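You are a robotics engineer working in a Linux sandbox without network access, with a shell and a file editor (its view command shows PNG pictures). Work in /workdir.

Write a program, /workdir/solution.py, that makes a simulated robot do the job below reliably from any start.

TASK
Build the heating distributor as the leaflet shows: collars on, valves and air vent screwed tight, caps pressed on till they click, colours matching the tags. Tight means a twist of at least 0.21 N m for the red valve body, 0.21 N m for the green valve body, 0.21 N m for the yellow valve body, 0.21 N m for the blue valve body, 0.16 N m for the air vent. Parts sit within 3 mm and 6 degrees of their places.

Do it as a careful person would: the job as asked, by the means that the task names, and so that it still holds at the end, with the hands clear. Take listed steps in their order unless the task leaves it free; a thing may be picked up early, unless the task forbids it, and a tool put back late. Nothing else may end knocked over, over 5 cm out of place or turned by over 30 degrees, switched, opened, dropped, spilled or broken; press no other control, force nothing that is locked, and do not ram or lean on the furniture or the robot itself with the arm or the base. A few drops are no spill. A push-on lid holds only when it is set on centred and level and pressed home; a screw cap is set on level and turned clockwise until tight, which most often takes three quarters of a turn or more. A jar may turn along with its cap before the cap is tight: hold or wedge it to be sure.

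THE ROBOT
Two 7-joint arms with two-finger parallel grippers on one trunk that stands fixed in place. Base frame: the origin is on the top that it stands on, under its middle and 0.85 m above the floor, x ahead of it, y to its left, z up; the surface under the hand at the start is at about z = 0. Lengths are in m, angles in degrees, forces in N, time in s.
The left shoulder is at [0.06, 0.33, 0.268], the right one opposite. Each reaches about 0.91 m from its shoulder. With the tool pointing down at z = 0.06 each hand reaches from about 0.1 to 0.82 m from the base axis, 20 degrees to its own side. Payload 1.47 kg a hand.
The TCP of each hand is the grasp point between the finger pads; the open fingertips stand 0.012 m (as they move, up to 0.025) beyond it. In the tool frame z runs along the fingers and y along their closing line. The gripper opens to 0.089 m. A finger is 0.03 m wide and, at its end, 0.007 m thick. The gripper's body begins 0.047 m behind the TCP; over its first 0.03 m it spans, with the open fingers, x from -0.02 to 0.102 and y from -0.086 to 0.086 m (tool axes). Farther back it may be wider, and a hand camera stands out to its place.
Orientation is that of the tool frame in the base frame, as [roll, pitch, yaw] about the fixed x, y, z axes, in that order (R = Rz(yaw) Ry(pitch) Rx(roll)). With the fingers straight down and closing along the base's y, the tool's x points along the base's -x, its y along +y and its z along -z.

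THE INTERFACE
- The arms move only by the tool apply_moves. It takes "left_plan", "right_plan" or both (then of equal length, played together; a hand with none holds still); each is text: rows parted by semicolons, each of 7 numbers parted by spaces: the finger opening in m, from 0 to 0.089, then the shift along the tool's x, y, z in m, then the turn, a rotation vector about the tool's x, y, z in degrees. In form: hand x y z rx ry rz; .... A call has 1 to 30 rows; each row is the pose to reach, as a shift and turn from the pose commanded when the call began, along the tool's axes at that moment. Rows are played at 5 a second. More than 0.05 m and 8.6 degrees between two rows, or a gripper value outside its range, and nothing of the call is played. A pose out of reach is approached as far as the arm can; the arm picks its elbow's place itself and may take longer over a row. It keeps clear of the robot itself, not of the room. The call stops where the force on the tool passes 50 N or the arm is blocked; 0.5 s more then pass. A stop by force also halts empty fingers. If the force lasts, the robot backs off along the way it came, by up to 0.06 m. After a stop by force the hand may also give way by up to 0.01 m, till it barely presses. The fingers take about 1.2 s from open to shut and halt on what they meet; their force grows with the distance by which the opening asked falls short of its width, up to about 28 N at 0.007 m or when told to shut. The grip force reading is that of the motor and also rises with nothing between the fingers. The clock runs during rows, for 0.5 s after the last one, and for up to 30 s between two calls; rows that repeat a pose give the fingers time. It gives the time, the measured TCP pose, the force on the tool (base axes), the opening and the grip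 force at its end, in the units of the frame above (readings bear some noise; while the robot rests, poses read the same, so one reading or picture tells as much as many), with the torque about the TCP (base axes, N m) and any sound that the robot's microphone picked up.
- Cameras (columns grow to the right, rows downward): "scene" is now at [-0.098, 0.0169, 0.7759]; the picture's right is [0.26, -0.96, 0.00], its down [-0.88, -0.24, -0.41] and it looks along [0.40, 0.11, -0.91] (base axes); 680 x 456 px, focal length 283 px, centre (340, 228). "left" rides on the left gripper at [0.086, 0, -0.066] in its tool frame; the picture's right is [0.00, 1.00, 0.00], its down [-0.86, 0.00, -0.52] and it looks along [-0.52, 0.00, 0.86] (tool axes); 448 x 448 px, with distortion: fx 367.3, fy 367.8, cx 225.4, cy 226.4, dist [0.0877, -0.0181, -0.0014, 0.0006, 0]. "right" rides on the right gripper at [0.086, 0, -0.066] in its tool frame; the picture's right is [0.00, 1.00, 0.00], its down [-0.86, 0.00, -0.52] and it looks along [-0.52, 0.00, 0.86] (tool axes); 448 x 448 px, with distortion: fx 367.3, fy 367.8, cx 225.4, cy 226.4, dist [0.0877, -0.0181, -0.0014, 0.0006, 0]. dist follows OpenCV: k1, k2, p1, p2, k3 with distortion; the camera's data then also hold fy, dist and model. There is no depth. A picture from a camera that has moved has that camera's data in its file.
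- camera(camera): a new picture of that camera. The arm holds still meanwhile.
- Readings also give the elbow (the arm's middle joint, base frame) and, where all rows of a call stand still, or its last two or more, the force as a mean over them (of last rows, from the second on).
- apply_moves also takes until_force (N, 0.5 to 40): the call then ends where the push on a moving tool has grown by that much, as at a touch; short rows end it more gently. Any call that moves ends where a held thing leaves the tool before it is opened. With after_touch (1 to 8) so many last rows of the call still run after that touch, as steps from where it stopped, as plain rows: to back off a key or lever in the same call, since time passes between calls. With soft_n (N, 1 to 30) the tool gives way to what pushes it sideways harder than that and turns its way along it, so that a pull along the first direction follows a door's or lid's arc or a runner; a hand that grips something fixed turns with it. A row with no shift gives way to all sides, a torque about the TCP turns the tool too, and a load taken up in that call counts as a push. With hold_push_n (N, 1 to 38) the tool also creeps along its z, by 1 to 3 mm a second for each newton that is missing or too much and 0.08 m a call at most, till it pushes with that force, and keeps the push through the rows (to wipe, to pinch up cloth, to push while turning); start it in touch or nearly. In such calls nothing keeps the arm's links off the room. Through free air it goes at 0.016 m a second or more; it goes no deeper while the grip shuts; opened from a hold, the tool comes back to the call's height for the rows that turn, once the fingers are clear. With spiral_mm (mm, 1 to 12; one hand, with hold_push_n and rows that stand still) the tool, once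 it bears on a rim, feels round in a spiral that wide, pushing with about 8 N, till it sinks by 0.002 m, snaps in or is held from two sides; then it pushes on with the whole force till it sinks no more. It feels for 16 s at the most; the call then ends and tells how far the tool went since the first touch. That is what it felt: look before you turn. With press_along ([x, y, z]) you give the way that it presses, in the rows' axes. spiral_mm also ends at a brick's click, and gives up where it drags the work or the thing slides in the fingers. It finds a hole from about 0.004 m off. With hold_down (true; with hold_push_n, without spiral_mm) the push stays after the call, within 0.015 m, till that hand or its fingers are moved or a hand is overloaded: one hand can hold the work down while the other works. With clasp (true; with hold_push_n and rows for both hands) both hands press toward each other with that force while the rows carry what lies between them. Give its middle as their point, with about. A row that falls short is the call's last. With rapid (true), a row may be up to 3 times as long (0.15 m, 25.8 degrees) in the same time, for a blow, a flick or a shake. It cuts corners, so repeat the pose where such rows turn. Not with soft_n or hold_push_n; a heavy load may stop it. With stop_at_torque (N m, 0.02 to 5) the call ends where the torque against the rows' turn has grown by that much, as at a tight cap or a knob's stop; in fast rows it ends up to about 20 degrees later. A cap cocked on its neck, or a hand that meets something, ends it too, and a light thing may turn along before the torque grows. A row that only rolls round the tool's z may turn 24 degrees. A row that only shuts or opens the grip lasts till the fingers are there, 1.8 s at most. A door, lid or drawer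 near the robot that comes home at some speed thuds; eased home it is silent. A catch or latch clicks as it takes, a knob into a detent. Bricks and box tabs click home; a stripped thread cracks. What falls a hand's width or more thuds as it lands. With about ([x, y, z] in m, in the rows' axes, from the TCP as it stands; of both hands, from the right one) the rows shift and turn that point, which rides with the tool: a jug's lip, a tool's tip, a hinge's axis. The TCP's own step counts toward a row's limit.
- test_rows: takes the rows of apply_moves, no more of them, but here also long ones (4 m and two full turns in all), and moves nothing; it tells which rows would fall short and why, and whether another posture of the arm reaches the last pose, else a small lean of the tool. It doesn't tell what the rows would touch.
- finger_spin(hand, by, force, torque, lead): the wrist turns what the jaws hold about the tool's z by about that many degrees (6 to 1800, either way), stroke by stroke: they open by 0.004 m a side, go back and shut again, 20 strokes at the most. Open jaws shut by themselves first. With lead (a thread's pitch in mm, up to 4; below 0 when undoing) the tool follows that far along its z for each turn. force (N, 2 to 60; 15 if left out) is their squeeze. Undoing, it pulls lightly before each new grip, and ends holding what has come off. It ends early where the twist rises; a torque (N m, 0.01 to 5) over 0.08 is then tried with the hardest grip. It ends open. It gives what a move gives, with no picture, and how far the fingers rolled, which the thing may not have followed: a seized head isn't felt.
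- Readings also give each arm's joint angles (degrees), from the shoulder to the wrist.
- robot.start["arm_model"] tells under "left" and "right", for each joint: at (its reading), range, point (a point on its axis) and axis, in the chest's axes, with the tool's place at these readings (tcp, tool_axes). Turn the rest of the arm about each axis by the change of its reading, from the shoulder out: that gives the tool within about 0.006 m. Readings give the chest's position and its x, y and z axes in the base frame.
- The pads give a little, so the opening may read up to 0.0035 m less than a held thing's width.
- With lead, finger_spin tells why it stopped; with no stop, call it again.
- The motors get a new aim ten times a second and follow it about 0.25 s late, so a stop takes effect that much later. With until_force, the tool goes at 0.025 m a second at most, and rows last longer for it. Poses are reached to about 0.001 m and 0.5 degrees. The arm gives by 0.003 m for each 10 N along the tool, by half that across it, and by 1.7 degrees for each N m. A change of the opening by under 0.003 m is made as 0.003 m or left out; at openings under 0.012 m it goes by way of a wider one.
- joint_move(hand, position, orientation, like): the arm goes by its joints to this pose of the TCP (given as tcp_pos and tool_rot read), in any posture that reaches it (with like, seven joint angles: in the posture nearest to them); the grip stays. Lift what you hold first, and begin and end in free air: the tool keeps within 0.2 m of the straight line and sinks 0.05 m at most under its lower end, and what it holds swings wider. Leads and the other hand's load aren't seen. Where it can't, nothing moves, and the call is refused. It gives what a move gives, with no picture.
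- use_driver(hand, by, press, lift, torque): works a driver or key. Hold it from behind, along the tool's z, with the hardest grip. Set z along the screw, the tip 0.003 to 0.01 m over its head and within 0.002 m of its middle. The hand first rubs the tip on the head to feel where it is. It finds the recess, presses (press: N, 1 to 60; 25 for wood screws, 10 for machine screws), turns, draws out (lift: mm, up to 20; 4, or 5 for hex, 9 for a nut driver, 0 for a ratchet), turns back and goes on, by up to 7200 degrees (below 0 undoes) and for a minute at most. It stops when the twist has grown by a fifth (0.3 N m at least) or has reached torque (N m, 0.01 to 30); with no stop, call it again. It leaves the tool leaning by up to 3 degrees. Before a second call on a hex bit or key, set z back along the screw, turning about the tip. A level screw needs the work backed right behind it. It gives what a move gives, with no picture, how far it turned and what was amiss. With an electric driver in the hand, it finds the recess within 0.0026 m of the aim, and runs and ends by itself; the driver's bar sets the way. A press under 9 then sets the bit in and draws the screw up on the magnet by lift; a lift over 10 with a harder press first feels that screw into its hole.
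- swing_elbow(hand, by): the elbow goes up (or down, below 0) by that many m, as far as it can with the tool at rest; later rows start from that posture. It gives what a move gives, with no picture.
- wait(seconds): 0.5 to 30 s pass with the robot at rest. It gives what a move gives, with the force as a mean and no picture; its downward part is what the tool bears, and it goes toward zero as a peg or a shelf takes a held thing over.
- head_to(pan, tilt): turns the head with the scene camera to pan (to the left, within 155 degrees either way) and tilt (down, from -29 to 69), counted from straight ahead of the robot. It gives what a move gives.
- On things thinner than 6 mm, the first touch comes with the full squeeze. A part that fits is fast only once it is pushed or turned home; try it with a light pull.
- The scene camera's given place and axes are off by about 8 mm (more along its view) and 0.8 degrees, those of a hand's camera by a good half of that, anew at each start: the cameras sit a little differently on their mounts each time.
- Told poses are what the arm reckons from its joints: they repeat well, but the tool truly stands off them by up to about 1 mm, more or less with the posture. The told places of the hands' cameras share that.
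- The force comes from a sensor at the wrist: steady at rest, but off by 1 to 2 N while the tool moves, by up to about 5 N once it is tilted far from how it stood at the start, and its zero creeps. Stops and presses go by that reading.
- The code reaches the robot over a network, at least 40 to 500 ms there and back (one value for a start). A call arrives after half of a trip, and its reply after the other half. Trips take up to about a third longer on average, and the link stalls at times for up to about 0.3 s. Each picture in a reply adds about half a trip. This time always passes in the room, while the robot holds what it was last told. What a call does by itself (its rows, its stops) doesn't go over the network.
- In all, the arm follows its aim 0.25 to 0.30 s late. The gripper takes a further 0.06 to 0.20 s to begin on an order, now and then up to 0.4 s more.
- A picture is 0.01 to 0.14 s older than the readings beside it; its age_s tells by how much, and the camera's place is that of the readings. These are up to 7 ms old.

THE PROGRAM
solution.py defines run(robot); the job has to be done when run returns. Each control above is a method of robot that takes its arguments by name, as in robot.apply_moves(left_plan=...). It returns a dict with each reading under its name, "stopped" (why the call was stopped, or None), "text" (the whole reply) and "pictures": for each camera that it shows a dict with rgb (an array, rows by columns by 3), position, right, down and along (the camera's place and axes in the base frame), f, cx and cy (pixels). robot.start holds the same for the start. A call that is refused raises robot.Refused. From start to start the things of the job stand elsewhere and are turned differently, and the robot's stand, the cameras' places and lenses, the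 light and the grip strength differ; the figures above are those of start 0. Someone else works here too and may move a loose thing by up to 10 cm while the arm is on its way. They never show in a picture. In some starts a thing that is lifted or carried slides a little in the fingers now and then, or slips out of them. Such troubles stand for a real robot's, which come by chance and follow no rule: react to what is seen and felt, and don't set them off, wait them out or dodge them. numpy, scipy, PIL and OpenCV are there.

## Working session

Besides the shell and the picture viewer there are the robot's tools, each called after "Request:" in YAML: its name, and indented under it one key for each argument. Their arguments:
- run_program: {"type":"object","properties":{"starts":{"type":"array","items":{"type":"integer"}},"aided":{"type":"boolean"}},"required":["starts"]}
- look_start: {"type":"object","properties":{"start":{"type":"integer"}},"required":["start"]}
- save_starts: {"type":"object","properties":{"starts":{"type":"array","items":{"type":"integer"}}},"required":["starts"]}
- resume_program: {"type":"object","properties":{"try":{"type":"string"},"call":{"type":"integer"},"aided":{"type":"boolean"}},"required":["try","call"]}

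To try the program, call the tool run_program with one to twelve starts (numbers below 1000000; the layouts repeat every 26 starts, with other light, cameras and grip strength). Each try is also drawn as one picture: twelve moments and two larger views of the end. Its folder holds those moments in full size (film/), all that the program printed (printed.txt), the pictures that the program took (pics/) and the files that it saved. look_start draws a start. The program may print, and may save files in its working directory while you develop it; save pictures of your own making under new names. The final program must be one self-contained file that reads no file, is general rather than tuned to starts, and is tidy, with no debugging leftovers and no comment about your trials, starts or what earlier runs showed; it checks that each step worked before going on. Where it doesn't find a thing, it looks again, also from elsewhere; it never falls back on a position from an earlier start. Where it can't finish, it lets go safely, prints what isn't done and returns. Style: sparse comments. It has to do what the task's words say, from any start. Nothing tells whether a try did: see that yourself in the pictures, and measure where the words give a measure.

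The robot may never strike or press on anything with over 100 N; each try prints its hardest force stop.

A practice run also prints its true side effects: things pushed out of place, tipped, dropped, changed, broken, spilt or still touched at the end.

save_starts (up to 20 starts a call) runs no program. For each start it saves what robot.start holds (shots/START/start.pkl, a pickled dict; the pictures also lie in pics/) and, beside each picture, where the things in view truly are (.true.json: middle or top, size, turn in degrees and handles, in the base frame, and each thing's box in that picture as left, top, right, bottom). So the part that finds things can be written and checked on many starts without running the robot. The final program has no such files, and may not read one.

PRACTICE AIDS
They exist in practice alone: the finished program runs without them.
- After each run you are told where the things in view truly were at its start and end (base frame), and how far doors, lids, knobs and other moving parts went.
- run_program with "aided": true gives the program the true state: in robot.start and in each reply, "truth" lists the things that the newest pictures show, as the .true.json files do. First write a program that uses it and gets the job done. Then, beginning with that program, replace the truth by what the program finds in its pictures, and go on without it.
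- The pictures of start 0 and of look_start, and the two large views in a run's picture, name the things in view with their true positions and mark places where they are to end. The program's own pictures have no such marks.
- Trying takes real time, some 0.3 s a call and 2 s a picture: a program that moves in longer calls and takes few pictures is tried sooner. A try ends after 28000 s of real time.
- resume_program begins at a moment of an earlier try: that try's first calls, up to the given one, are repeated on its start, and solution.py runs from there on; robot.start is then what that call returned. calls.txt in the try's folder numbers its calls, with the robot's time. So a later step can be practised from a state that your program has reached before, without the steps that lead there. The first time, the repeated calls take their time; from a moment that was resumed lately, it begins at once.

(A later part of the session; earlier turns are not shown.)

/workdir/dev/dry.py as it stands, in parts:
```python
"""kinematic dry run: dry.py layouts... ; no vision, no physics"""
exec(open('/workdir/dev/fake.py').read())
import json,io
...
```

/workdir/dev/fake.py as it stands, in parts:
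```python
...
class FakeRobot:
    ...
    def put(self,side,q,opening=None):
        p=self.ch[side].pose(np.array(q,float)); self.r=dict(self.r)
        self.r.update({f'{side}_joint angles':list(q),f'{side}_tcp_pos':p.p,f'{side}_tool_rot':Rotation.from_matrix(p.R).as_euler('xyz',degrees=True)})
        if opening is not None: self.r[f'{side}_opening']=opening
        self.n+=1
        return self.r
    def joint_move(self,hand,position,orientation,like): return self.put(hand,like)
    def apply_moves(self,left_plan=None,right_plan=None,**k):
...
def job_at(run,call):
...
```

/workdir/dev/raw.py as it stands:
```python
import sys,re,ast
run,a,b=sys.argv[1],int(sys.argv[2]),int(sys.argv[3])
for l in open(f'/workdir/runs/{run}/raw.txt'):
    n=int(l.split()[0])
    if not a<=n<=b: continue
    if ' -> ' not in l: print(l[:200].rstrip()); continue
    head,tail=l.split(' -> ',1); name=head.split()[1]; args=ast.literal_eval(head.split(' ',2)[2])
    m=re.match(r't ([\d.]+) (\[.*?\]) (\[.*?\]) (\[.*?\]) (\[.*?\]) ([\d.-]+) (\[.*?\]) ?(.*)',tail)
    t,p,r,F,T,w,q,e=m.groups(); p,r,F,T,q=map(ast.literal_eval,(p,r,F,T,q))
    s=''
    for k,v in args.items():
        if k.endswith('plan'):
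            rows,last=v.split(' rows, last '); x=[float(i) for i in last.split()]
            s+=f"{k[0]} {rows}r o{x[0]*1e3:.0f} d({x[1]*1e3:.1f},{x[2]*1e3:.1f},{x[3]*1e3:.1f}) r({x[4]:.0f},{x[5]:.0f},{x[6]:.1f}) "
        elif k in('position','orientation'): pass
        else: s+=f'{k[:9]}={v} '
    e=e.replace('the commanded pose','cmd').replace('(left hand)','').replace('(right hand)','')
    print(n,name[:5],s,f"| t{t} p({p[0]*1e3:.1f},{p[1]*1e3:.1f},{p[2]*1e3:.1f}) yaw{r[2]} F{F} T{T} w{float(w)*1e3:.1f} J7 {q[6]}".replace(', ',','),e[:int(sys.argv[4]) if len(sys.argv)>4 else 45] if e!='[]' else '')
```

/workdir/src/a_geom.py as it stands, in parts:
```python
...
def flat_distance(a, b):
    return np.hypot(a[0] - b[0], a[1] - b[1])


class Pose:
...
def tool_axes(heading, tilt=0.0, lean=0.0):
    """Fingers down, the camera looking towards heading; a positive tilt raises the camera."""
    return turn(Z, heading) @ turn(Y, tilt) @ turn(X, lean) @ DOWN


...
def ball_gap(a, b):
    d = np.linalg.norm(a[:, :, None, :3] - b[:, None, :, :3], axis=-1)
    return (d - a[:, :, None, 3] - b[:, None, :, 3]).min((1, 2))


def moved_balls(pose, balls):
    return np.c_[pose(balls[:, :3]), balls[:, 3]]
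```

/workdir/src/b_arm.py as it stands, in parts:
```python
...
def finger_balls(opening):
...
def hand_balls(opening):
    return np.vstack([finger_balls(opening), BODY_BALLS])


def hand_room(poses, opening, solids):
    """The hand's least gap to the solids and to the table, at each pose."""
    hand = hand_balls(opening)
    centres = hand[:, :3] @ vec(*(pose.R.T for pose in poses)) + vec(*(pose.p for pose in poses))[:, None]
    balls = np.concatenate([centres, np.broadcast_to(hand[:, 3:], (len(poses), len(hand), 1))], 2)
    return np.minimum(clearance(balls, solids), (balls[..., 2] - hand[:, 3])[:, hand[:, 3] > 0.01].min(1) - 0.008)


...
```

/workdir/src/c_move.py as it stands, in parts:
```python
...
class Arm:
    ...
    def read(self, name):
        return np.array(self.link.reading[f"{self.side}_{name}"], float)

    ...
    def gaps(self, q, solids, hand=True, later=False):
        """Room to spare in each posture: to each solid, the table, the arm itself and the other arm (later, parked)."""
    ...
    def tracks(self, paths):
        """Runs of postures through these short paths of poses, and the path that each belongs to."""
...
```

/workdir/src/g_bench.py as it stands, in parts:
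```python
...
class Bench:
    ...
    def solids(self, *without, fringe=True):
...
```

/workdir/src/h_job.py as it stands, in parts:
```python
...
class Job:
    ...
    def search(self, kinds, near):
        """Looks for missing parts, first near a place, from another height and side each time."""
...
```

```bash
cd /workdir; export OMP_NUM_THREADS=1 OPENBLAS_NUM_THREADS=1; cat > /tmp/a.py <<'E'
exec(open('/workdir/dev/fake.py').read())
job,r,m=job_at('022_start64',110); b=job.bench; L,R=job.arms
line=[l for l in open('/workdir/runs/022_start64/raw.txt') if l.startswith('113 ')][0]
q=eval(line[line.rindex('] [',0,line.rindex('] ['))+0:].split(']')[1]+']') if 0 else eval(line.split(' 0.0308 ')[1].split(']')[0]+']')
print(q, m['q']['right']); job.link.reading=r.put('left',q,0.031)
col=[p for p in b.parts if p.kind is COLLAR][0]; solids=b.solids()
C=[]
for x in np.arange(0.25,0.38,0.01):
  for y in np.arange(0.33,0.55,0.01):
    for h in range(0,360,30):
      for tilt,lean in ((20,0),(35,0),(-20,0),(-35,0),(0,25),(0,-25),(0,40),(0,-40)):
        Rm=tool_axes(h,tilt,lean)
        if Rm[:2,2]@(vec(x,y)-R.chain.shoulder[:2])<0.15: continue
        low=0.015*abs(Rm[2,0])+0.007*abs(Rm[2,1])
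        C.append(Pose(vec(x,y,0.004+low)-Rm[:,2]*0.025,Rm))
room=np.min([hand_room([c+z*Z for c in C],0,solids) for z in (0,0.02)],0); C=[c for c,g in zip(C,room) if g>0.003]; print(len(C))
hb=hand_balls(0); ob=np.concatenate([L.balls,moved_balls(L.pose,finger_balls(0.031))[None]],1)
C=[c for c in C if ball_gap(moved_balls(c,hb)[None],ob)[0]>0.006]; print(len(C))
C.sort(key=lambda c:flat_distance(c((0,0,0.025)),col.middle))
n=0
for c in C[:400]:
    tr,idx=R.tracks([[c+0.2*Z-0.08*Y,c+0.05*Z,c]])
    if len(idx):
        g=R.gaps(tr[2],solids,hand=False).min(0); i=g.argmax()
        if g[i]>-0.015: print(c((0,0,0.025)).round(3),c.p.round(4).tolist(),Rotation.from_matrix(c.R).as_euler('xyz',degrees=True).round(1).tolist(),g[i].round(3),tr[0][i].round().tolist()); n+=1
        if n>8: break
E
python3 /tmp/a.py
```

```text
[20.5, 7.8, -47.7, 149.7, 13.0, 25.7, 51.4] [  10.8  -33.8  -41.9  116.   -21.6   89.8 -120.2]
1910
1539Traceback (most recent call last):
  File "/tmp/a.py", line 22, in <module>
    tr,idx=R.tracks([[c+0.2*Z-0.08*Y,c+0.05*Z,c]])
                      ~~~~~~~^~~~~~~
TypeError: unsupported operand type(s) for -: 'Pose' and 'float'
```

```bash
cd /workdir; export OMP_NUM_THREADS=1 OPENBLAS_NUM_THREADS=1; sed -i 's/c+0.2\*Z-0.08\*Y/c+(0.2*Z-0.08*Y)/' /tmp/a.py; python3 /tmp/a.py
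```

```text
[20.5, 7.8, -47.7, 149.7, 13.0, 25.7, 51.4] [  10.8  -33.8  -41.9  116.   -21.6   89.8 -120.2]
1910
1539
[0.37  0.42  0.013] [0.3628, 0.4076, 0.0331] [-180.0, 35.0, -120.0] 0.008 [34.0, 36.0, 40.0, 89.0, -45.0, 33.0, -146.0]
[0.32  0.44  0.013] [0.32, 0.4257, 0.0331] [180.0, 35.0, -90.0] 0.008 [89.0, 33.0, -29.0, 86.0, 47.0, 39.0, 127.0]
[0.32  0.44  0.013] [0.3272, 0.4276, 0.0331] [180.0, 35.0, -60.0] -0.005 [24.0, 60.0, 69.0, 69.0, -32.0, 56.0, 137.0]
[0.32  0.44  0.007] [0.3147, 0.4309, 0.0296] [-155.0, 0.0, -30.0] -0.002 [84.0, 36.0, -18.0, 78.0, 9.0, 43.0, 96.0]
[0.32  0.44  0.013] [0.3272, 0.4276, 0.0331] [180.0, -35.0, 120.0] -0.012 [27.0, 54.0, 58.0, 70.0, -18.0, 53.0, -50.0]
[0.32  0.44  0.007] [0.3147, 0.4309, 0.0296] [155.0, -0.0, 150.0] 0.003 [35.0, 48.0, 57.0, 75.0, -55.0, 57.0, -53.0]
[0.33  0.43  0.008] [0.3161, 0.422, 0.0277] [-140.0, 0.0, -60.0] -0.011 [78.0, 32.0, -4.0, 85.0, -41.0, 40.0, 162.0]
[0.33  0.43  0.008] [0.3161, 0.422, 0.0277] [140.0, 0.0, 120.0] -0.011 [41.0, 43.0, 51.0, 82.0, -76.0, 60.0, -6.0]
[0.34  0.42  0.007] [0.3309, 0.4147, 0.0296] [-155.0, -0.0, -60.0] -0.009 [44.0, 46.0, 48.0, 69.0, -56.0, 66.0, 156.0]
```

```bash
cd /workdir; cat > solution.py <<'E'
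import numpy as np
from scipy.spatial.transform import Rotation
def run(robot):
    def show(t,r): print(t,np.round(np.array(r['left_tcp_pos'])*1e3,1),r['left_contact_force'],r['left_ft_torque'],r['left_opening'],'R',np.round(np.array(r['right_tcp_pos'])*1e3,1),r['right_contact_force'],r['stopped'],[l for l in r['text'].splitlines() if l.startswith('heard')]); return r
    show('start',robot.start)
    robot.apply_moves(right_plan="0 0 0 0 0 0 0")
    rot=[-180.0,35.0,-120.0]; R=Rotation.from_euler('xyz',rot,degrees=True).as_matrix()
    robot.joint_move(hand='right',position=[0.33,-0.1,0.36],orientation=[180,10,-150],like=[20,10,0,100,-30,60,-146])
    p=np.array([0.3628,0.4076,0.0331]); a=p+(0,-0.08,0.2)
    show('over',robot.joint_move(hand='right',position=a.tolist(),orientation=rot,like=[34.0,36.0,40.0,89.0,-45.0,33.0,-146.0]))
    def rows(d,n): return ';'.join('0 %f %f %f 0 0 0'%tuple(R.T@d*k/n) for k in range(1,n+1))
    show('near',robot.apply_moves(right_plan=rows(np.array([0,0.08,-0.15]),8)))
    show('touch',robot.apply_moves(right_plan=rows(np.array([0,0,-0.055]),22),until_force=6))
    show('press',robot.apply_moves(right_plan=rows(np.array([0,0,-0.012]),12),until_force=24))
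    robot.camera(camera='scene')
    for i in range(9):
        r=show(i,robot.apply_moves(left_plan="0 0 0 -0.001 0 0 0;0 0 0 -0.002 0 0 0"))
        if r['stopped']: break
    robot.camera(camera='left'); robot.camera(camera='scene')
E
```

```text
(no output)
```

Request:
resume_program:
  try: "022_start64"
  call: 113

```text
start 64: the program ran to its end; ended at 294 s after 18 calls; force stops 0; side effects: fm tray1 is still touched; fm collar0 is still touched; picture: runs/024_start64/film.png
truly, at the start (base frame, m): distributor bar middle [0.271, 0.075, 0.044], turned -1.0 degrees; seal collar middle [0.381, 0.511, 0.01], turned 3.0 degrees; seal collar middle [0.227, 0.517, 0.009], turned -164.0 degrees; seal collar middle [0.234, 0.296, 0.009], turned -114.0 degrees; red valve body middle [0.361, 0.447, 0.018], turned 31.0 degrees; red valve cap middle [0.318, -0.309, 0.017], turned 133.0 degrees; green valve body middle [0.309, 0.497, 0.018], turned -133.0 degrees; green valve cap middle [0.256, -0.393, 0.017], turned 90.0 degrees; yellow valve body middle [0.286, 0.352, 0.018], turned -135.0 degrees; yellow valve cap middle [0.205, -0.28, 0.017], turned -77.0 degrees; blue valve cap middle [0.256, -0.193, 0.017], turned -132.0 degrees; air vent middle [0.213, -0.337, 0.019], turned 123.0 degrees; canister lever middle [0.429, -0.063, 0.062], turned to 0.0 degrees (shut 0.0, open 45.0); camping stove knob middle [0.435, -0.12, 0.05], turned to 0.0 degrees (shut 0.0, open 150.0); noodle pot middle [0.58, 0.065, 0.151], turned -90.0 degrees; canister cover middle [0.598, -0.12, 0.083], turned to -0.0 degrees (shut 0.0, open 88.0)
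truly, at the end (base frame, m): distributor bar middle [0.271, 0.075, 0.044], turned -1.0 degrees; seal collar middle [0.38, 0.512, 0.022], turned 3.0 degrees; seal collar middle [0.293, 0.074, 0.071], turned -160.0 degrees; seal collar middle [0.235, 0.075, 0.071], turned -165.0 degrees; seal collar middle [0.177, 0.076, 0.071], turned -114.0 degrees; red valve body middle [0.361, 0.449, 0.026], turned -55.0 degrees; green valve body middle [0.309, 0.498, 0.029], turned -103.0 degrees; yellow valve body middle [0.286, 0.352, 0.022], turned -103.0 degrees; yellow valve cap middle [0.205, -0.28, 0.017], turned -77.0 degrees; blue valve body middle [0.271, 0.431, 0.026], turned -98.0 degrees; blue valve cap middle [0.256, -0.193, 0.017], turned -132.0 degrees; small grey tray middle [0.296, 0.41, 0.013], turned -87.0 degrees; rice paddle middle [0.435, 0.438, 0.005], turned -86.0 degrees; rice cooker cancel button middle [0.49, 0.451, 0.075], slid to -0.0 (shut 0.0, open 0.003); rice cooker cook button middle [0.49, 0.379, 0.075], slid to -0.0 (shut 0.0, open 0.003); rice cooker middle [0.663, 0.415, 0.1], turned -90.0 degrees
truly, parts that move: canister lever turns from 0 (shut) to 45 (open) degrees: 0 at the start, 0 to 0 on the way, 0 at the end; camping stove knob turns from 0 (shut) to 150 (open) degrees: 0 at the start, 0 to 0 on the way, 0 at the end; canister cover turns from 0 (shut) to 88 (open) degrees: -0 at the start, -0 to -0 on the way, -0 at the end; rice cooker cancel button slides from 0 (shut) to 3 (open) mm: -0 at the start, -0 to -0 on the way, -0 at the end; rice cooker cook button slides from 0 (shut) to 3 (open) mm: -0 at the start, -0 to -0 on the way, -0 at the end
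start [381.3 510.3  30.4] [-0.5, -0.4, 0.6] [0.0, 0.03, -0.01] 0.0308 R [ 303.8 -599.1  362.3] [0.2, 0.4, 0.3] None []
over [381.1 510.4  30.4] [-1.5, -0.3, 0.7] [-0.01, 0.06, 0.0] 0.0308 R [362.5 328.5 233.5] [-0.2, 0.4, 0.5] None []
near [381.3 510.3  30.4] [-1.1, -0.4, 0.1] [0.02, 0.0, -0.02] 0.0308 R [362.  407.6  82.9] [0.0, 0.2, 0.3] None []
touch [381.3 510.5  30.3] [-0.3, 0.7, 0.2] [-0.02, 0.02, -0.03] 0.0308 R [363.3 408.3  33. ] [0.3, 0.5, 1.0] stopped in row 22 (right hand): the force on the tool changed by as much as was asked; the commanded pose now lies on the row's line, as far along as the tool got []
press [381.3 510.9  30.3] [0.3, 2.7, 0.1] [-0.02, 0.0, -0.02] 0.0308 R [363.1 408.8  32.9] [-2.8, -7.1, 14.0] None []
0 [381.2 511.2  30.3] [2.9, 4.3, -6.8] [0.02, -0.06, 0.01] 0.0308 R [362.9 409.3  33. ] [-2.7, -6.5, 13.9] None []
1 [380.6 511.5  30.7] [3.5, 6.1, -10.8] [0.12, -0.07, 0.08] 0.0308 R [362.4 409.7  33.3] [-2.9, -5.7, 14.1] None []
2 [380.4 511.6  31.6] [3.1, 5.7, -11.6] [0.13, -0.09, 0.08] 0.0308 R [362.4 409.5  33.7] [-3.1, -5.9, 14.7] None []
3 [379.9 511.4  34. ] [3.3, 5.8, -13.1] [0.15, -0.1, 0.09] 0.0308 R [362.2 409.6  35.1] [-3.3, -6.6, 16.0] None []
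4 [379.4 512.   35.8] [3.7, 5.9, -14.0] [0.16, -0.09, 0.11] 0.0308 R [362.2 409.7  35.9] [-4.1, -7.2, 17.2] None []
5 [379.5 511.7  37. ] [2.8, 7.2, -14.6] [0.22, -0.1, 0.03] 0.0308 R [361.9 409.8  36.6] [-4.3, -7.8, 18.0] None []
6 [379.3 511.8  39.5] [2.8, 7.4, -15.4] [0.23, -0.09, 0.05] 0.0308 R [361.9 410.   38. ] [-4.5, -8.4, 19.4] None []
7 [379.5 511.7  40.9] [2.8, 8.0, -16.2] [0.23, -0.07, 0.01] 0.0308 R [362.1 409.8  39. ] [-4.9, -9.2, 20.4] None []
8 [379.3 511.5  42.8] [3.3, 7.9, -16.5] [0.25, -0.11, 0.04] 0.0308 R [362.2 410.   39.9] [-5.0, -10.1, 21.6] None []
```

```bash
cd /workdir; python3 - <<'E'
s=open('solution.py').read()
s=s.replace("""    show('press',robot.apply_moves(right_plan=rows(np.array([0,0,-0.012]),12),until_force=24))
    robot.camera(camera='scene')
    for i in range(9):
        r=show(i,robot.apply_moves(left_plan="0 0 0 -0.001 0 0 0;0 0 0 -0.002 0 0 0"))
        if r['stopped']: break
""","""    r=show('press',robot.apply_moves(right_plan=rows(np.array([0,0,-0.024]),16),until_force=34))
    for i in range(4):
        if r['right_contact_force'][2]<38: r=show('more',robot.apply_moves(right_plan=rows(np.array([0,0,-0.003]),2)))
    for i in range(8):
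        r=show(i,robot.apply_moves(left_plan="0 0 0 -0.001 0 0 0;0 0 0 -0.002 0 0 0"))
        if r['stopped'] or r['right_contact_force'][2]>44 or r['left_contact_force'][2]<-27: break
    for i in range(3):
        r=show('rock',robot.apply_moves(left_plan="0 0 0 0 3 0 0;0 0 0 0 3 0 0;0 0 0 0 -3 0 0;0 0 0 0 -3 0 0;0 0 0 0 0 0 8;0 0 0 0 0 0 8;0 0 0 0 0 0 -8;0 0 0 0 0 0 -8;0 0 0 0 0 0 0",about=[0,0,0.022]))
        if r['stopped']: break
    show('wait',robot.wait(seconds=10))
""")
open('solution.py','w').write(s)
E
```

```text
(no output)
```

Request:
resume_program:
  try: "022_start64"
  call: 113

```text
start 64: the program ran to its end; ended at 317 s after 24 calls; force stops 0; side effects: fm tray1 is still touched; picture: runs/025_start64/film.png
truly, at the start (base frame, m): distributor bar middle [0.271, 0.075, 0.044], turned -1.0 degrees; seal collar middle [0.381, 0.511, 0.01], turned 3.0 degrees; seal collar middle [0.227, 0.517, 0.009], turned -164.0 degrees; seal collar middle [0.234, 0.296, 0.009], turned -114.0 degrees; red valve body middle [0.361, 0.447, 0.018], turned 31.0 degrees; red valve cap middle [0.318, -0.309, 0.017], turned 133.0 degrees; green valve body middle [0.309, 0.497, 0.018], turned -133.0 degrees; green valve cap middle [0.256, -0.393, 0.017], turned 90.0 degrees; yellow valve body middle [0.286, 0.352, 0.018], turned -135.0 degrees; yellow valve cap middle [0.205, -0.28, 0.017], turned -77.0 degrees; blue valve cap middle [0.256, -0.193, 0.017], turned -132.0 degrees; air vent middle [0.213, -0.337, 0.019], turned 123.0 degrees; canister lever middle [0.429, -0.063, 0.062], turned to 0.0 degrees (shut 0.0, open 45.0); camping stove knob middle [0.435, -0.12, 0.05], turned to 0.0 degrees (shut 0.0, open 150.0);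 noodle pot middle [0.58, 0.065, 0.151], turned -90.0 degrees; canister cover middle [0.598, -0.12, 0.083], turned to -0.0 degrees (shut 0.0, open 88.0)
truly, at the end (base frame, m): distributor bar middle [0.271, 0.075, 0.044], turned -1.0 degrees; seal collar middle [0.385, 0.519, 0.011], turned 3.0 degrees; seal collar middle [0.293, 0.074, 0.071], turned -160.0 degrees; seal collar middle [0.235, 0.075, 0.071], turned -165.0 degrees; seal collar middle [0.177, 0.076, 0.071], turned -114.0 degrees; red valve body middle [0.366, 0.457, 0.018], turned 32.0 degrees; green valve body middle [0.314, 0.506, 0.018], turned -133.0 degrees; yellow valve body middle [0.291, 0.36, 0.018], turned -135.0 degrees; yellow valve cap middle [0.205, -0.28, 0.017], turned -77.0 degrees; blue valve body middle [0.277, 0.439, 0.018], turned -118.0 degrees; blue valve cap middle [0.256, -0.193, 0.017], turned -132.0 degrees; small grey tray middle [0.302, 0.417, 0.006], turned -87.0 degrees; rice paddle middle [0.435, 0.438, 0.005], turned -86.0 degrees; rice cooker cancel button middle [0.49, 0.451, 0.075], slid to -0.0 (shut 0.0, open 0.003); rice cooker cook button middle [0.49, 0.379, 0.075], slid to -0.0 (shut 0.0, open 0.003); rice cooker middle [0.663, 0.415, 0.1], turned -90.0 degrees
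truly, parts that move: canister lever turns from 0 (shut) to 45 (open) degrees: 0 at the start, 0 to 0 on the way, 0 at the end; camping stove knob turns from 0 (shut) to 150 (open) degrees: 0 at the start, 0 to 0 on the way, 0 at the end; canister cover turns from 0 (shut) to 88 (open) degrees: -0 at the start, -0 to -0 on the way, -0 at the end; rice cooker cancel button slides from 0 (shut) to 3 (open) mm: -0 at the start, -0 to -0 on the way, -0 at the end; rice cooker cook button slides from 0 (shut) to 3 (open) mm: -0 at the start, -0 to -0 on the way, -0 at the end
.4, 0.5] None []
near [381.3 510.3  30.4] [-1.5, -0.5, 0.9] [0.01, 0.0, -0.03] 0.0308 R [363.5 407.8  84.9] [0.1, 0.2, 0.9] None []
touch [381.4 510.5  30.3] [-0.6, 0.5, 0.1] [0.0, -0.04, -0.02] 0.0308 R [363.1 408.3  33. ] [0.1, 0.3, 1.0] stopped in row 22 (right hand): the force on the tool changed by as much as was asked; the commanded pose now lies on the row's line, as far along as the tool got []
press [381.9 512.5  30.3] [1.5, 6.0, 0.4] [0.06, 0.0, -0.03] 0.0308 R [363.9 410.2  33. ] [-4.9, -13.6, 26.7] None []
more [382.  512.8  30.3] [1.9, 6.0, 0.2] [0.14, 0.03, -0.02] 0.0308 R [364.  410.3  33. ] [-5.6, -14.6, 29.5] None []
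more [382.3 513.3  30.3] [2.2, 7.4, -0.1] [0.09, 0.03, -0.02] 0.0308 R [363.9 410.8  32.8] [-5.1, -16.3, 32.5] None []
more [382.5 513.8  30.4] [2.3, 8.3, -0.1] [0.15, -0.01, -0.03] 0.0308 R [364.3 411.4  32.6] [-6.1, -18.6, 35.9] None []
more [382.4 514.   30.3] [2.4, 9.1, 0.1] [0.12, -0.03, -0.02] 0.0308 R [364.4 411.6  32.5] [-6.8, -19.5, 38.9] None []
0 [382.4 513.9  30.3] [4.6, 10.4, -6.8] [0.23, -0.06, -0.01] 0.0308 R [364.4 411.6  32.5] [-6.8, -19.7, 38.8] None []
1 [382.1 514.3  30.4] [7.2, 12.3, -13.2] [0.27, -0.08, 0.02] 0.0308 R [364.2 412.2  32.8] [-6.7, -18.5, 38.4] None []
2 [380.9 514.6  31.5] [7.4, 13.9, -16.7] [0.25, -0.13, -0.01] 0.0308 R [363.6 413.   32.8] [-6.7, -17.3, 38.1] None []
3 [380.2 514.6  32.3] [6.9, 12.4, -22.2] [0.28, -0.14, -0.03] 0.0308 R [363.1 413.4  32.8] [-6.6, -16.1, 37.7] None []
4 [379.8 513.9  34.4] [6.0, 11.6, -21.4] [0.26, -0.15, -0.06] 0.0308 R [362.7 413.5  32.8] [-6.7, -15.5, 37.6] None []
5 [379.1 513.5  36.2] [6.4, 11.1, -22.7] [0.18, -0.17, -0.05] 0.0308 R [362.4 413.9  32.8] [-6.9, -14.7, 37.4] None []
6 [378.9 513.1  37.4] [5.8, 10.5, -22.9] [0.11, -0.13, -0.07] 0.0308 R [362.4 413.9  32.8] [-6.9, -14.3, 37.2] None []
7 [381.  510.6  46.4] [-0.4, -0.1, -0.1] [0.01, -0.07, -0.02] 0.0 R [367.1 416.2  33.1] [-0.1, 0.0, 1.0] stopped in row 2 (left hand): the held thing left the tool; the commanded pose is now the measured one []
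rock [381.  510.7  46.4] [-0.3, -0.2, -0.1] [0.02, -0.04, -0.02] 0.0 R [367.2 416.6  32.9] [-0.1, 0.0, 0.8] None []
rock [381.4 509.6  46.6] [0.0, 0.2, -0.2] [-0.03, 0.0, -0.02] 0.0 R [367.3 416.6  32.9] [0.1, -0.1, 1.1] None []
rock [381.2 510.2  46.7] [-0.4, -0.1, -0.1] [0.01, -0.05, -0.02] 0.0 R [367.3 416.6  32.9] [0.0, 0.0, 1.0] None []
wait [381.2 510.1  46.6] [-0.3, 0.0, 0.1] [-0.01, -0.05, -0.02] 0.0 R [367.3 416.6  32.9] [0.0, 0.3, 1.0] None []
```

```bash
cd /workdir; python3 - <<'E'
s=open('solution.py').read()
a=s.index("    for i in range(4):\n"); b=s.index("    show('wait'")
s=s[:a]+"""    for i in range(2):
        r=show(i,robot.apply_moves(left_plan="0 0 0 -0.001 0 0 0;0 0 0 -0.002 0 0 0"))
    for v in ((2.5,0,0),(0,5,0),(0,0,6),(4,0,0),(0,10,0),(0,0,14)):
        for sign in (1,-2,1):
            w=np.array(v)*sign
            r=show(str(w),robot.apply_moves(left_plan=';'.join('0 0 0 0 %f %f %f'%tuple(w*k/4) for k in (1,2,3,4)),about=[0,0,0.022]))
            if r['stopped']: break
        if r['stopped']: break
        if r['left_contact_force'][2]>-10: r=show('pull',robot.apply_moves(left_plan="0 0 0 -0.001 0 0 0;0 0 0 -0.002 0 0 0"))
"""+s[b:]
s=s.replace("'R',np.round(np.array(r['right_tcp_pos'])*1e3,1),r['right_contact_force'],","r['right_contact_force'][2],").replace(",[l for l in r['text'].splitlines() if l.startswith('heard')]","").replace("seconds=10","seconds=2")
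open('solution.py','w').write(s)
E
```

```text
(no output)
```

Request:
resume_program:
  try: "022_start64"
  call: 113

```text
start 64: the program ran to its end; ended at 316 s after 29 calls; force stops 0; side effects: fm tray1 is still touched; picture: runs/026_start64/film.png
truly, at the start (base frame, m): distributor bar middle [0.271, 0.075, 0.044], turned -1.0 degrees; seal collar middle [0.381, 0.511, 0.01], turned 3.0 degrees; seal collar middle [0.227, 0.517, 0.009], turned -164.0 degrees; seal collar middle [0.234, 0.296, 0.009], turned -114.0 degrees; red valve body middle [0.361, 0.447, 0.018], turned 31.0 degrees; red valve cap middle [0.318, -0.309, 0.017], turned 133.0 degrees; green valve body middle [0.309, 0.497, 0.018], turned -133.0 degrees; green valve cap middle [0.256, -0.393, 0.017], turned 90.0 degrees; yellow valve body middle [0.286, 0.352, 0.018], turned -135.0 degrees; yellow valve cap middle [0.205, -0.28, 0.017], turned -77.0 degrees; blue valve cap middle [0.256, -0.193, 0.017], turned -132.0 degrees; air vent middle [0.213, -0.337, 0.019], turned 123.0 degrees; canister lever middle [0.429, -0.063, 0.062], turned to 0.0 degrees (shut 0.0, open 45.0); camping stove knob middle [0.435, -0.12, 0.05], turned to 0.0 degrees (shut 0.0, open 150.0); noodle pot middle [0.58, 0.065, 0.151], turned -90.0 degrees; canister cover middle [0.598, -0.12, 0.083], turned to -0.0 degrees (shut 0.0, open 88.0)
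truly, at the end (base frame, m): distributor bar middle [0.271, 0.075, 0.044], turned -1.0 degrees; seal collar middle [0.381, 0.516, 0.011], turned 3.0 degrees; seal collar middle [0.293, 0.074, 0.071], turned -160.0 degrees; seal collar middle [0.235, 0.075, 0.071], turned -165.0 degrees; seal collar middle [0.177, 0.076, 0.071], turned -114.0 degrees; red valve body middle [0.362, 0.453, 0.018], turned 32.0 degrees; green valve body middle [0.31, 0.502, 0.018], turned -133.0 degrees; yellow valve body middle [0.288, 0.357, 0.018], turned -135.0 degrees; yellow valve cap middle [0.205, -0.28, 0.017], turned -77.0 degrees; blue valve body middle [0.273, 0.435, 0.018], turned -118.0 degrees; blue valve cap middle [0.256, -0.193, 0.017], turned -132.0 degrees; small grey tray middle [0.298, 0.414, 0.006], turned -87.0 degrees; rice paddle middle [0.435, 0.438, 0.005], turned -86.0 degrees; rice cooker cancel button middle [0.49, 0.451, 0.075], slid to -0.0 (shut 0.0, open 0.003); rice cooker cook button middle [0.49, 0.379, 0.075], slid to -0.0 (shut 0.0, open 0.003); rice cooker middle [0.663, 0.415, 0.1], turned -90.0 degrees
truly, parts that move: canister lever turns from 0 (shut) to 45 (open) degrees: 0 at the start, 0 to 0 on the way, 0 at the end; camping stove knob turns from 0 (shut) to 150 (open) degrees: 0 at the start, 0 to 0 on the way, 0 at the end; canister cover turns from 0 (shut) to 88 (open) degrees: -0 at the start, -0 to -0 on the way, -0 at the end; rice cooker cancel button slides from 0 (shut) to 3 (open) mm: -0 at the start, -0 to -0 on the way, -0 at the end; rice cooker cook button slides from 0 (shut) to 3 (open) mm: -0 at the start, -0 to -0 on the way, -0 at the end
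start [381.3 510.3  30.4] [-0.5, -0.4, 0.6] [0.0, 0.03, -0.01] 0.0308 0.3 None
over [381.1 510.4  30.4] [-1.5, -0.3, 0.7] [-0.01, 0.06, 0.0] 0.0308 0.5 None
near [381.3 510.3  30.4] [-1.5, -0.5, 0.9] [0.01, 0.0, -0.03] 0.0308 0.9 None
touch [381.4 510.5  30.3] [-0.6, 0.5, 0.1] [0.0, -0.04, -0.02] 0.0308 1.0 stopped in row 22 (right hand): the force on the tool changed by as much as was asked; the commanded pose now lies on the row's line, as far along as the tool got
press [381.9 512.4  30.3] [1.3, 5.7, 0.0] [0.07, -0.03, -0.03] 0.0308 26.6 None
0 [381.8 512.7  30.3] [4.5, 7.0, -6.9] [0.11, -0.04, 0.01] 0.0308 26.2 None
1 [380.8 513.6  30.4] [4.3, 9.9, -12.4] [0.14, -0.14, 0.1] 0.0308 25.9 None
[2.5 0.  0. ] [381.6 513.6  30.9] [2.7, 8.0, -10.0] [0.19, -0.32, 0.11] 0.0308 25.6 None
[-5. -0. -0.] [379.8 513.3  31.7] [4.0, 9.3, -8.4] [0.18, 0.17, -0.15] 0.0308 25.6 None
[2.5 0.  0. ] [380.5 513.3  32. ] [1.7, 7.3, -5.3] [0.23, -0.29, -0.03] 0.0308 25.8 None
pull [380.5 513.3  32.1] [5.1, 9.0, -12.1] [0.22, -0.21, 0.02] 0.0308 25.7 None
[0 5 0] [380.7 511.4  32.4] [4.2, 8.7, -15.0] [0.15, -0.1, -0.06] 0.0308 25.5 None
[  0 -10   0] [380.1 514.8  33. ] [1.2, 8.3, -10.6] [0.1, -0.16, -0.1] 0.0308 25.2 None
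[0 5 0] [379.8 512.8  33.2] [1.5, 8.3, -10.7] [0.15, -0.08, -0.11] 0.0308 25.2 None
[0 0 6] [379.8 511.5  33.7] [1.2, 5.1, -9.6] [0.08, -0.16, 0.15] 0.0304 25.0 None
[  0   0 -12] [380.5 510.1  34. ] [1.4, 0.8, -7.5] [-0.02, 0.01, -0.33] 0.0308 23.8 None
[0 0 6] [380.7 510.1  34.5] [0.4, 0.8, -8.4] [-0.06, -0.11, 0.28] 0.0308 23.5 None
pull [380.6 510.2  34.5] [2.1, 2.5, -14.7] [-0.06, -0.09, 0.22] 0.0308 23.5 None
[4 0 0] [382.4 510.3  35.2] [-0.5, 1.1, -10.8] [0.0, -0.26, -0.04] 0.0308 23.5 None
[-8  0  0] [379.4 510.4  36.7] [2.4, 1.3, -10.1] [-0.01, 0.21, -0.02] 0.0308 23.0 None
[4 0 0] [380.6 510.4  37.2] [-0.5, 0.6, -5.1] [0.0, -0.29, -0.03] 0.0308 23.2 None
pull [380.5 510.4  37.4] [3.4, 2.3, -12.3] [0.01, -0.23, -0.02] 0.0308 23.3 None
[ 0 10  0] [380.6 506.9  36.6] [1.6, 3.3, -12.0] [0.01, -0.05, -0.07] 0.0308 22.9 None
[  0 -20   0] [380.6 514.5  39.2] [-3.7, 0.5, -2.1] [0.03, -0.08, -0.05] 0.0308 22.8 None
[ 0 10  0] [381.5 511.   40.7] [0.0, 0.0, -0.2] [0.01, 0.01, -0.02] 0.0 1.6 stopped in row 4 (left hand): the held thing left the tool; the commanded pose is now the measured one
wait [381.6 511.   40.7] [-0.2, -0.1, 0.1] [0.01, -0.02, -0.02] 0.0 0.8 None
```

```bash
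cd /workdir; cat > /tmp/a.py <<'E'
import re,glob,numpy as np
out=[]
for run in sorted(glob.glob('runs/022_*')+glob.glob('runs/020_*')+glob.glob('runs/019_*')):
    L=open(run+'/raw.txt').read().splitlines()
    def F(l):
        v=re.findall(r'\[([-\d., e]+)\]',l.split('->')[1]); return eval(v[0]),eval(v[2]),float(l.split('] ')[-3].split()[0]) if 0 else 0
    for i,l in enumerate(L[:-2]):
        if "'until_force': 5" in l and '1 rows, last 0.00000 0.00000 0.00000 0.00000' in L[i+1] and '->' in L[i+2] and F(l)[0][2]<0.07:
            w=re.search(r'\] (0\.\d+) \[',L[i+1]).group(1)
            out.append((float(w),[round(F(L[i+k])[1][2]-F(L[i-1])[1][2],1) for k in (0,1,2,3)],run[-7:],l.split()[0]))
for lo,hi in ((0,0.01),(0.01,0.0285),(0.0285,0.0302),(0.0302,0.06)):
    A=np.array([o[1] for o in out if lo<=o[0]<hi]); print(lo,hi,len(A),A.mean(0).round(1),A.std(0).round(1),A.min(0))
print([o for o in out if o[1][2]<-1.8])
E
python3 /tmp/a.py; for r in 26:353 46:332; do s=${r%:*}; c=${r#*:}; grep -B4 "TROUBLE.*call $c" runs/022_start$s/log.txt | cut -c1-170; python3 dev/raw.py 022_start$s $((c-4)) $((c+2)) 150| cut -c1-330; done
```

```text
0 0.01 8 [ 0.   0.4 -0.2 -0.3] [0.3 0.4 0.2 0.4] [-0.5 -0.3 -0.4 -0.8]
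0.01 0.0285 41 [ 0.1  2.1 -0.8 -1. ] [0.2 2.8 0.4 0.4] [-0.3 -0.3 -1.3 -1.5]
0.0285 0.0302 51 [ 0.1  0.3 -0.5 -0.6] [0.2 0.3 0.6 0.6] [-0.4 -0.5 -1.5 -1.7]
0.0302 0.06 35 [ 0.1  0.3 -0.5 -0.5] [0.2 0.2 0.7 0.5] [-0.4 -0.1 -4.3 -1.8]
[(0.0308, [0.2, 0.6, -4.3, -1.8], 'start64', '112')]
   put 0 left at [0.245 0.574 0.018] tool z [-0. -0. -1.] cost 6
t 753.9 call 346 [2, 2, 2, 2, 0, 2, 2, 2, 0, 0, 0, 0, 0]
   hover red valve [(0.37, [0.2, -0.7, 0.0])]
   grasp l l red valve [0.2443 0.574  0.0177] [ 0.56  0.83 -0.01] toll 0 room 7.0 open 0.0463 tilt 35 True
TROUBLE the left hand was stopped as it rose call 353
349 apply l 7r o46 d(100.9,0.0,10.3) r(-0,-35,-0.2)  | t758.7 p(300.9,658.4,164.6) yaw56.0 F[0.3,0.7,-0.5] T[-0.12,0.07,0.0] w46.1 J7 -10.1 
350 apply l 17r o46 d(-0.1,0.8,158.5) r(0,0,0.0) until_for=5  | t767.1 p(250.6,582.1,35.2) yaw56.0 F[0.4,0.1,-0.1] T[-0.02,0.07,-0.03] w46.1 J7 -10.9 
351 apply l 1r o0 d(0.0,0.0,0.0) r(0,0,0.0)  | t768.6 p(251.8,583.6,37.5) yaw55.9 F[1.3,1.2,5.4] T[-0.13,0.11,-0.03] w26.9 J7 -11.0 
352 apply l 4r o0 d(-0.0,-0.0,-64.0) r(0,0,0.0)  | t770.1 p(271.5,612.8,88.0) yaw56.0 F[0.7,0.1,0.0] T[-0.02,0.1,-0.05] w21.1 J7 -9.5 
353 apply l 5r o0 d(-61.4,-0.3,-87.7) r(0,0,0.0)  | t770.8 p(270.7,612.9,88.7) yaw56.0 F[0.6,0.8,-0.1] T[-0.11,0.1,-0.02] w0.0 J7 -9.4 ['stopped in row 1 : the held thing left the tool; cmd is now the measured one']
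354 apply l 1r o12 d(0.0,0.0,0.0) r(0,0,0.0)  | t771.9 p(270.7,612.7,88.6) yaw56.0 F[0.6,0.8,-0.1] T[-0.1,0.08,-0.01] w12.0 J7 -9.4 
355 apply l 4r o12 d(-49.4,-0.1,-70.9) r(0,0,0.0)  | t773.4 p(270.3,613.1,175.6) yaw56.0 F[0.4,0.5,-0.4] T[-0.1,0.07,-0.01] w12.0 J7 -5.0 
   inspect blue valve edge 0.77 paint 0.02 dz 0.2
t 656.8 call 327 [2, 2, 2, 2, 2, 2, 0, 2, 0, 0, 0, 0, 0]
   hover yellow valve [(0.42, [0.8, -1.0, 0.0])]
   grasp l l yellow valve [0.3523 0.1235 0.0179] [0.55 0.84 0.  ] toll 93 room 2.0 open 0.0463 tilt 23 True
TROUBLE the yellow valve was not gripped call 332
328 joint hand=left  | t662.2 p(351.7,125.0,175.0) yaw57.1 F[0.1,0.1,-0.5] T[-0.03,0.01,0.01] w40.5 J7 102.1 
329 camer camera=left  | t662.2 p(351.7,125.0,175.0) yaw57.1 F[0.1,0.1,-0.5] T[-0.03,0.01,0.01] w40.5 J7 102.1 
330 apply l 5r o46 d(72.1,1.6,10.2) r(-0,-23,0.2)  | t664.9 p(392.1,184.5,164.7) yaw56.9 F[0.3,-0.4,-0.6] T[0.0,0.06,-0.01] w46.4 J7 67.8 
331 apply l 16r o46 d(0.3,-0.8,133.0) r(0,0,0.0) until_for=5  | t672.3 p(363.3,140.6,42.4) yaw56.9 F[-0.1,-0.3,-0.6] T[-0.02,0.01,0.01] w46.4 J7 40.1 
332 apply l 1r o0 d(0.0,0.0,0.0) r(0,0,0.0)  | t673.7 p(363.4,140.8,42.3) yaw57.1 F[-0.5,-0.5,-0.4] T[-0.02,0.02,0.0] w25.3 J7 40.2 
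333 apply l 1r o37 d(0.0,0.0,0.0) r(0,0,0.0)  | t674.9 p(363.5,140.8,42.3) yaw57.1 F[-0.1,-0.1,-0.6] T[-0.04,0.01,0.01] w37.2 J7 40.2 
334 apply l 3r o37 d(0.0,-0.0,-51.9) r(0,0,0.0)  | t676.1 p(374.0,158.9,90.2) yaw57.1 F[-0.4,0.0,-0.7] T[-0.05,-0.02,0.02] w37.2 J7 56.3 
```

```bash
cd /workdir; for s in 54 46 26; do echo == $s; grep -E "set_on|held|put " runs/022_start$s/log.txt | sed -E 's/touched True//; s/stud \[.*//; s/^ +//' | awk '/^held/{printf "\n%s %s %s | ",$2,$3,$4} /^set_on/{s=$0; sub(/.*aim /,"",s); gsub(/ +/," ",s); printf "%s; ",s}' | cut -c1-330; echo; done
```

```text
== 54

collar [(0.93, [-1.7, | [0. 0.] at [ 0. -0.5 66.4] ; 
collar [(0.63, [-2.0, | [0. 0.] at [ 0.1 0.3 85.6] ; [-0.8 -0.8] at [-0.4 -0.9 85.7] ; [ 1.2 -0.4] at [ 1.6 -1. 85.7] ; [1.2 0.4] at [ 0.9 -0.6 85.7] ; [1.2 0.8] at [ 1.5 -0.2 85.6] ; [0.8 0.8] at [ 1.3 0.2 85.6] ; [ 0.4 -1.6] at [ 0.8 -1.6 85.8] ; [-0.8 0. ] at [-0.3 0. 85.6] ; 
collar [(0.64, [0.6, | [0. 0.] at [ 0.5 -0.8 86. ] ; [0. 0.4] at [ 0.6 -0.7 86.2] ; [-0.4 0.4] at [ 0.7 -0.4 85.8] ; [-0.4 0.4] at [ 0.2 1. 85. ] ; [-0.8 0. ] at [ 0.3 -0.3 85.9] ; [-0.8 0. ] at [ 0.2 -0.7 86. ] ; [-1.2 0. ] at [-1. -0.9 85.8] ; [-0.8 0.4] at [-0.3 -0.7 86. ] ; 
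collar [(0.65, [0.6, | [0. 0.] at [ 0.2 -1.1 86.2] ; [0. 0.4] at [ 0. -1. 86.2] ; [0. 0.4] at [ 0. -1.1 85.9] ; [0. 0.4] at [ 0.4 0.8 84.8] ; [-0.8 0. ] at [ 0.1 0.6 84.9] ; [-1.2 0. ] at [-0.1 1.3 66.5] ; 
collar [(0.64, [-0.5, | [0. 0.] at [ 0.6 0.2 65.7] ; 
collar [(0.88, [0.2, | [0. 0.] at [ 0.1 -0.7 65.8] ; 
green valve [(0.8, | [0. 0.] at [ 0.1 -0.3 82.6] ; 
red valve [(0.76, | [0. 0.] at [-0.9 -0.3 83.2] ; 
blue valve [(0.85, | [0. 0.] at [-0.9 0.9 83.4] ; 
yellow valve [(0.9, | [0. 0.] at [-0.6 -0.1 81.9] ; 
air vent [(0.66, | [0. 0.] at [ 0.4 -0.2 82. ] ; [-1.2 0.4] at [-1.4 1.9 74. ] ; 
blue cap [(0.92, | [0. 0.] at [ 0.4 0.5 110.4] ; 
yellow cap [(0.86, | [0. 0.] at [ 0.4 0.1 110.5] ; 
green cap [(0.85, | [0. 0.] at [ 0.6 0.2 120.8] ; [-0.8 0. ] at [ 0.4 0.4 120.9] ; [-0.8 -0.4] at [ -0.2 0.4 110.8] ; 
red cap [(1.0, | [0. 0.] at [ 0.4 -0.1 121.6] ; [-0.8 0.4] at [ 0.1 -0.2 111.9] ; 

== 46

collar [(0.74, [-0.5, | [0. 0.] at [ 0.6 -0.4 66.2] ; 
collar [(0.89, [1.3, | [0. 0.] at [-0.1 -0.5 65.7] ; 
collar [(0.92, [-0.3, | [0. 0.] at [ 0.3 -0.9 66. ] ; 
collar [(0.98, [0.1, | [0. 0.] at [-0.2 -0.9 65.7] ; 
red valve [(0.8, | [0. 0.] at [-0.1 -0. 81.3] ; 
green valve [(0.75, | [0. 0.] at [-0.8 0. 81.3] ; 
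blue valve [(0.83, | [0. 0.] at [-0.1 0.3 81.3] ; 
yellow valve [(0.86, | [0. 0.] at [ 0.2 0.7 81.7] ; 
air vent [(0.66, | [0. 0.] at [ 0.6 -0. 72.2] ; 
blue cap [(0.88, | [0. 0.] at [ -0.1 -0.1 120.8] ; [0.4 1.2] at [ 0.1 1.3 122.2] ; [1.2 0.4] at [ 0.9 0.9 122.5] ; [-1.2 0.4] at [ -0.4 -0. 111.1] ; 
green cap [(0.76, | [0. 0.] at [ 0.1 -0.2 110.8] ; 
yellow cap [(0.78, | [0. 0.] at [ 0.1 0.5 121. ] ; [-0.4 -0.8] at [ -0.3 -0.3 110.6] ; 
red cap [(0.87, | [0. 0.] at [ -0.1 0.1 111.2] ; 

== 26

collar [(0.79, [-0.8, | [0. 0.] at [ 0.4 -0.2 65.7] ; 
collar [(0.66, [-1.1, | [0. 0.] at [ 0.7 0.1 66.5] ; 
collar [(0.64, [-0.4, | [0. 0.] at [ 0. -0.3 66. ] ; 
collar [(0.84, [-0.3, | [0. 0.] at [ 0.2 -0.7 66.2] ; 
yellow valve [(0.86, | [0. 0.] at [-0.2 0. 86.8] ; [1.2 0. ] at [ 0.9 -0.3 86.9] ; [0.4 1.2] at [ 0.3 0.2 86. ] ; [-0.4 -1.2] at [-0.2 -1.7 86.4] ; [-1.2 -0.4] at [-0.5 -0.3 81.2] ; 
green valve [(0.74, | [0. 0.] at [ 0.5 -0.2 81.6] ; 
blue valve [(0.77, | [0. 0.] at [-0.3 -0.3 81.5] ; 
red valve [(0.79, | [0. 0.] at [-0.5 0.1 81.3] ; 
air vent [(0.63, | [0. 0.] at [ 0.5 0.4 72.5] ; 
green cap [(0.84, | [0. 0.] at [ 0.4 -0.6 113.6] ; 
red cap [(0.88, | [0. 0.] at [ -0.1 0.4 110.9] ; 
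yellow cap [(0.88, | [0. 0.] at [ -0.1 0.5 111.1] ; 
blue cap [(0.95, | [0. 0.] at [ -0.5 -0.2 110.9] ; 
```

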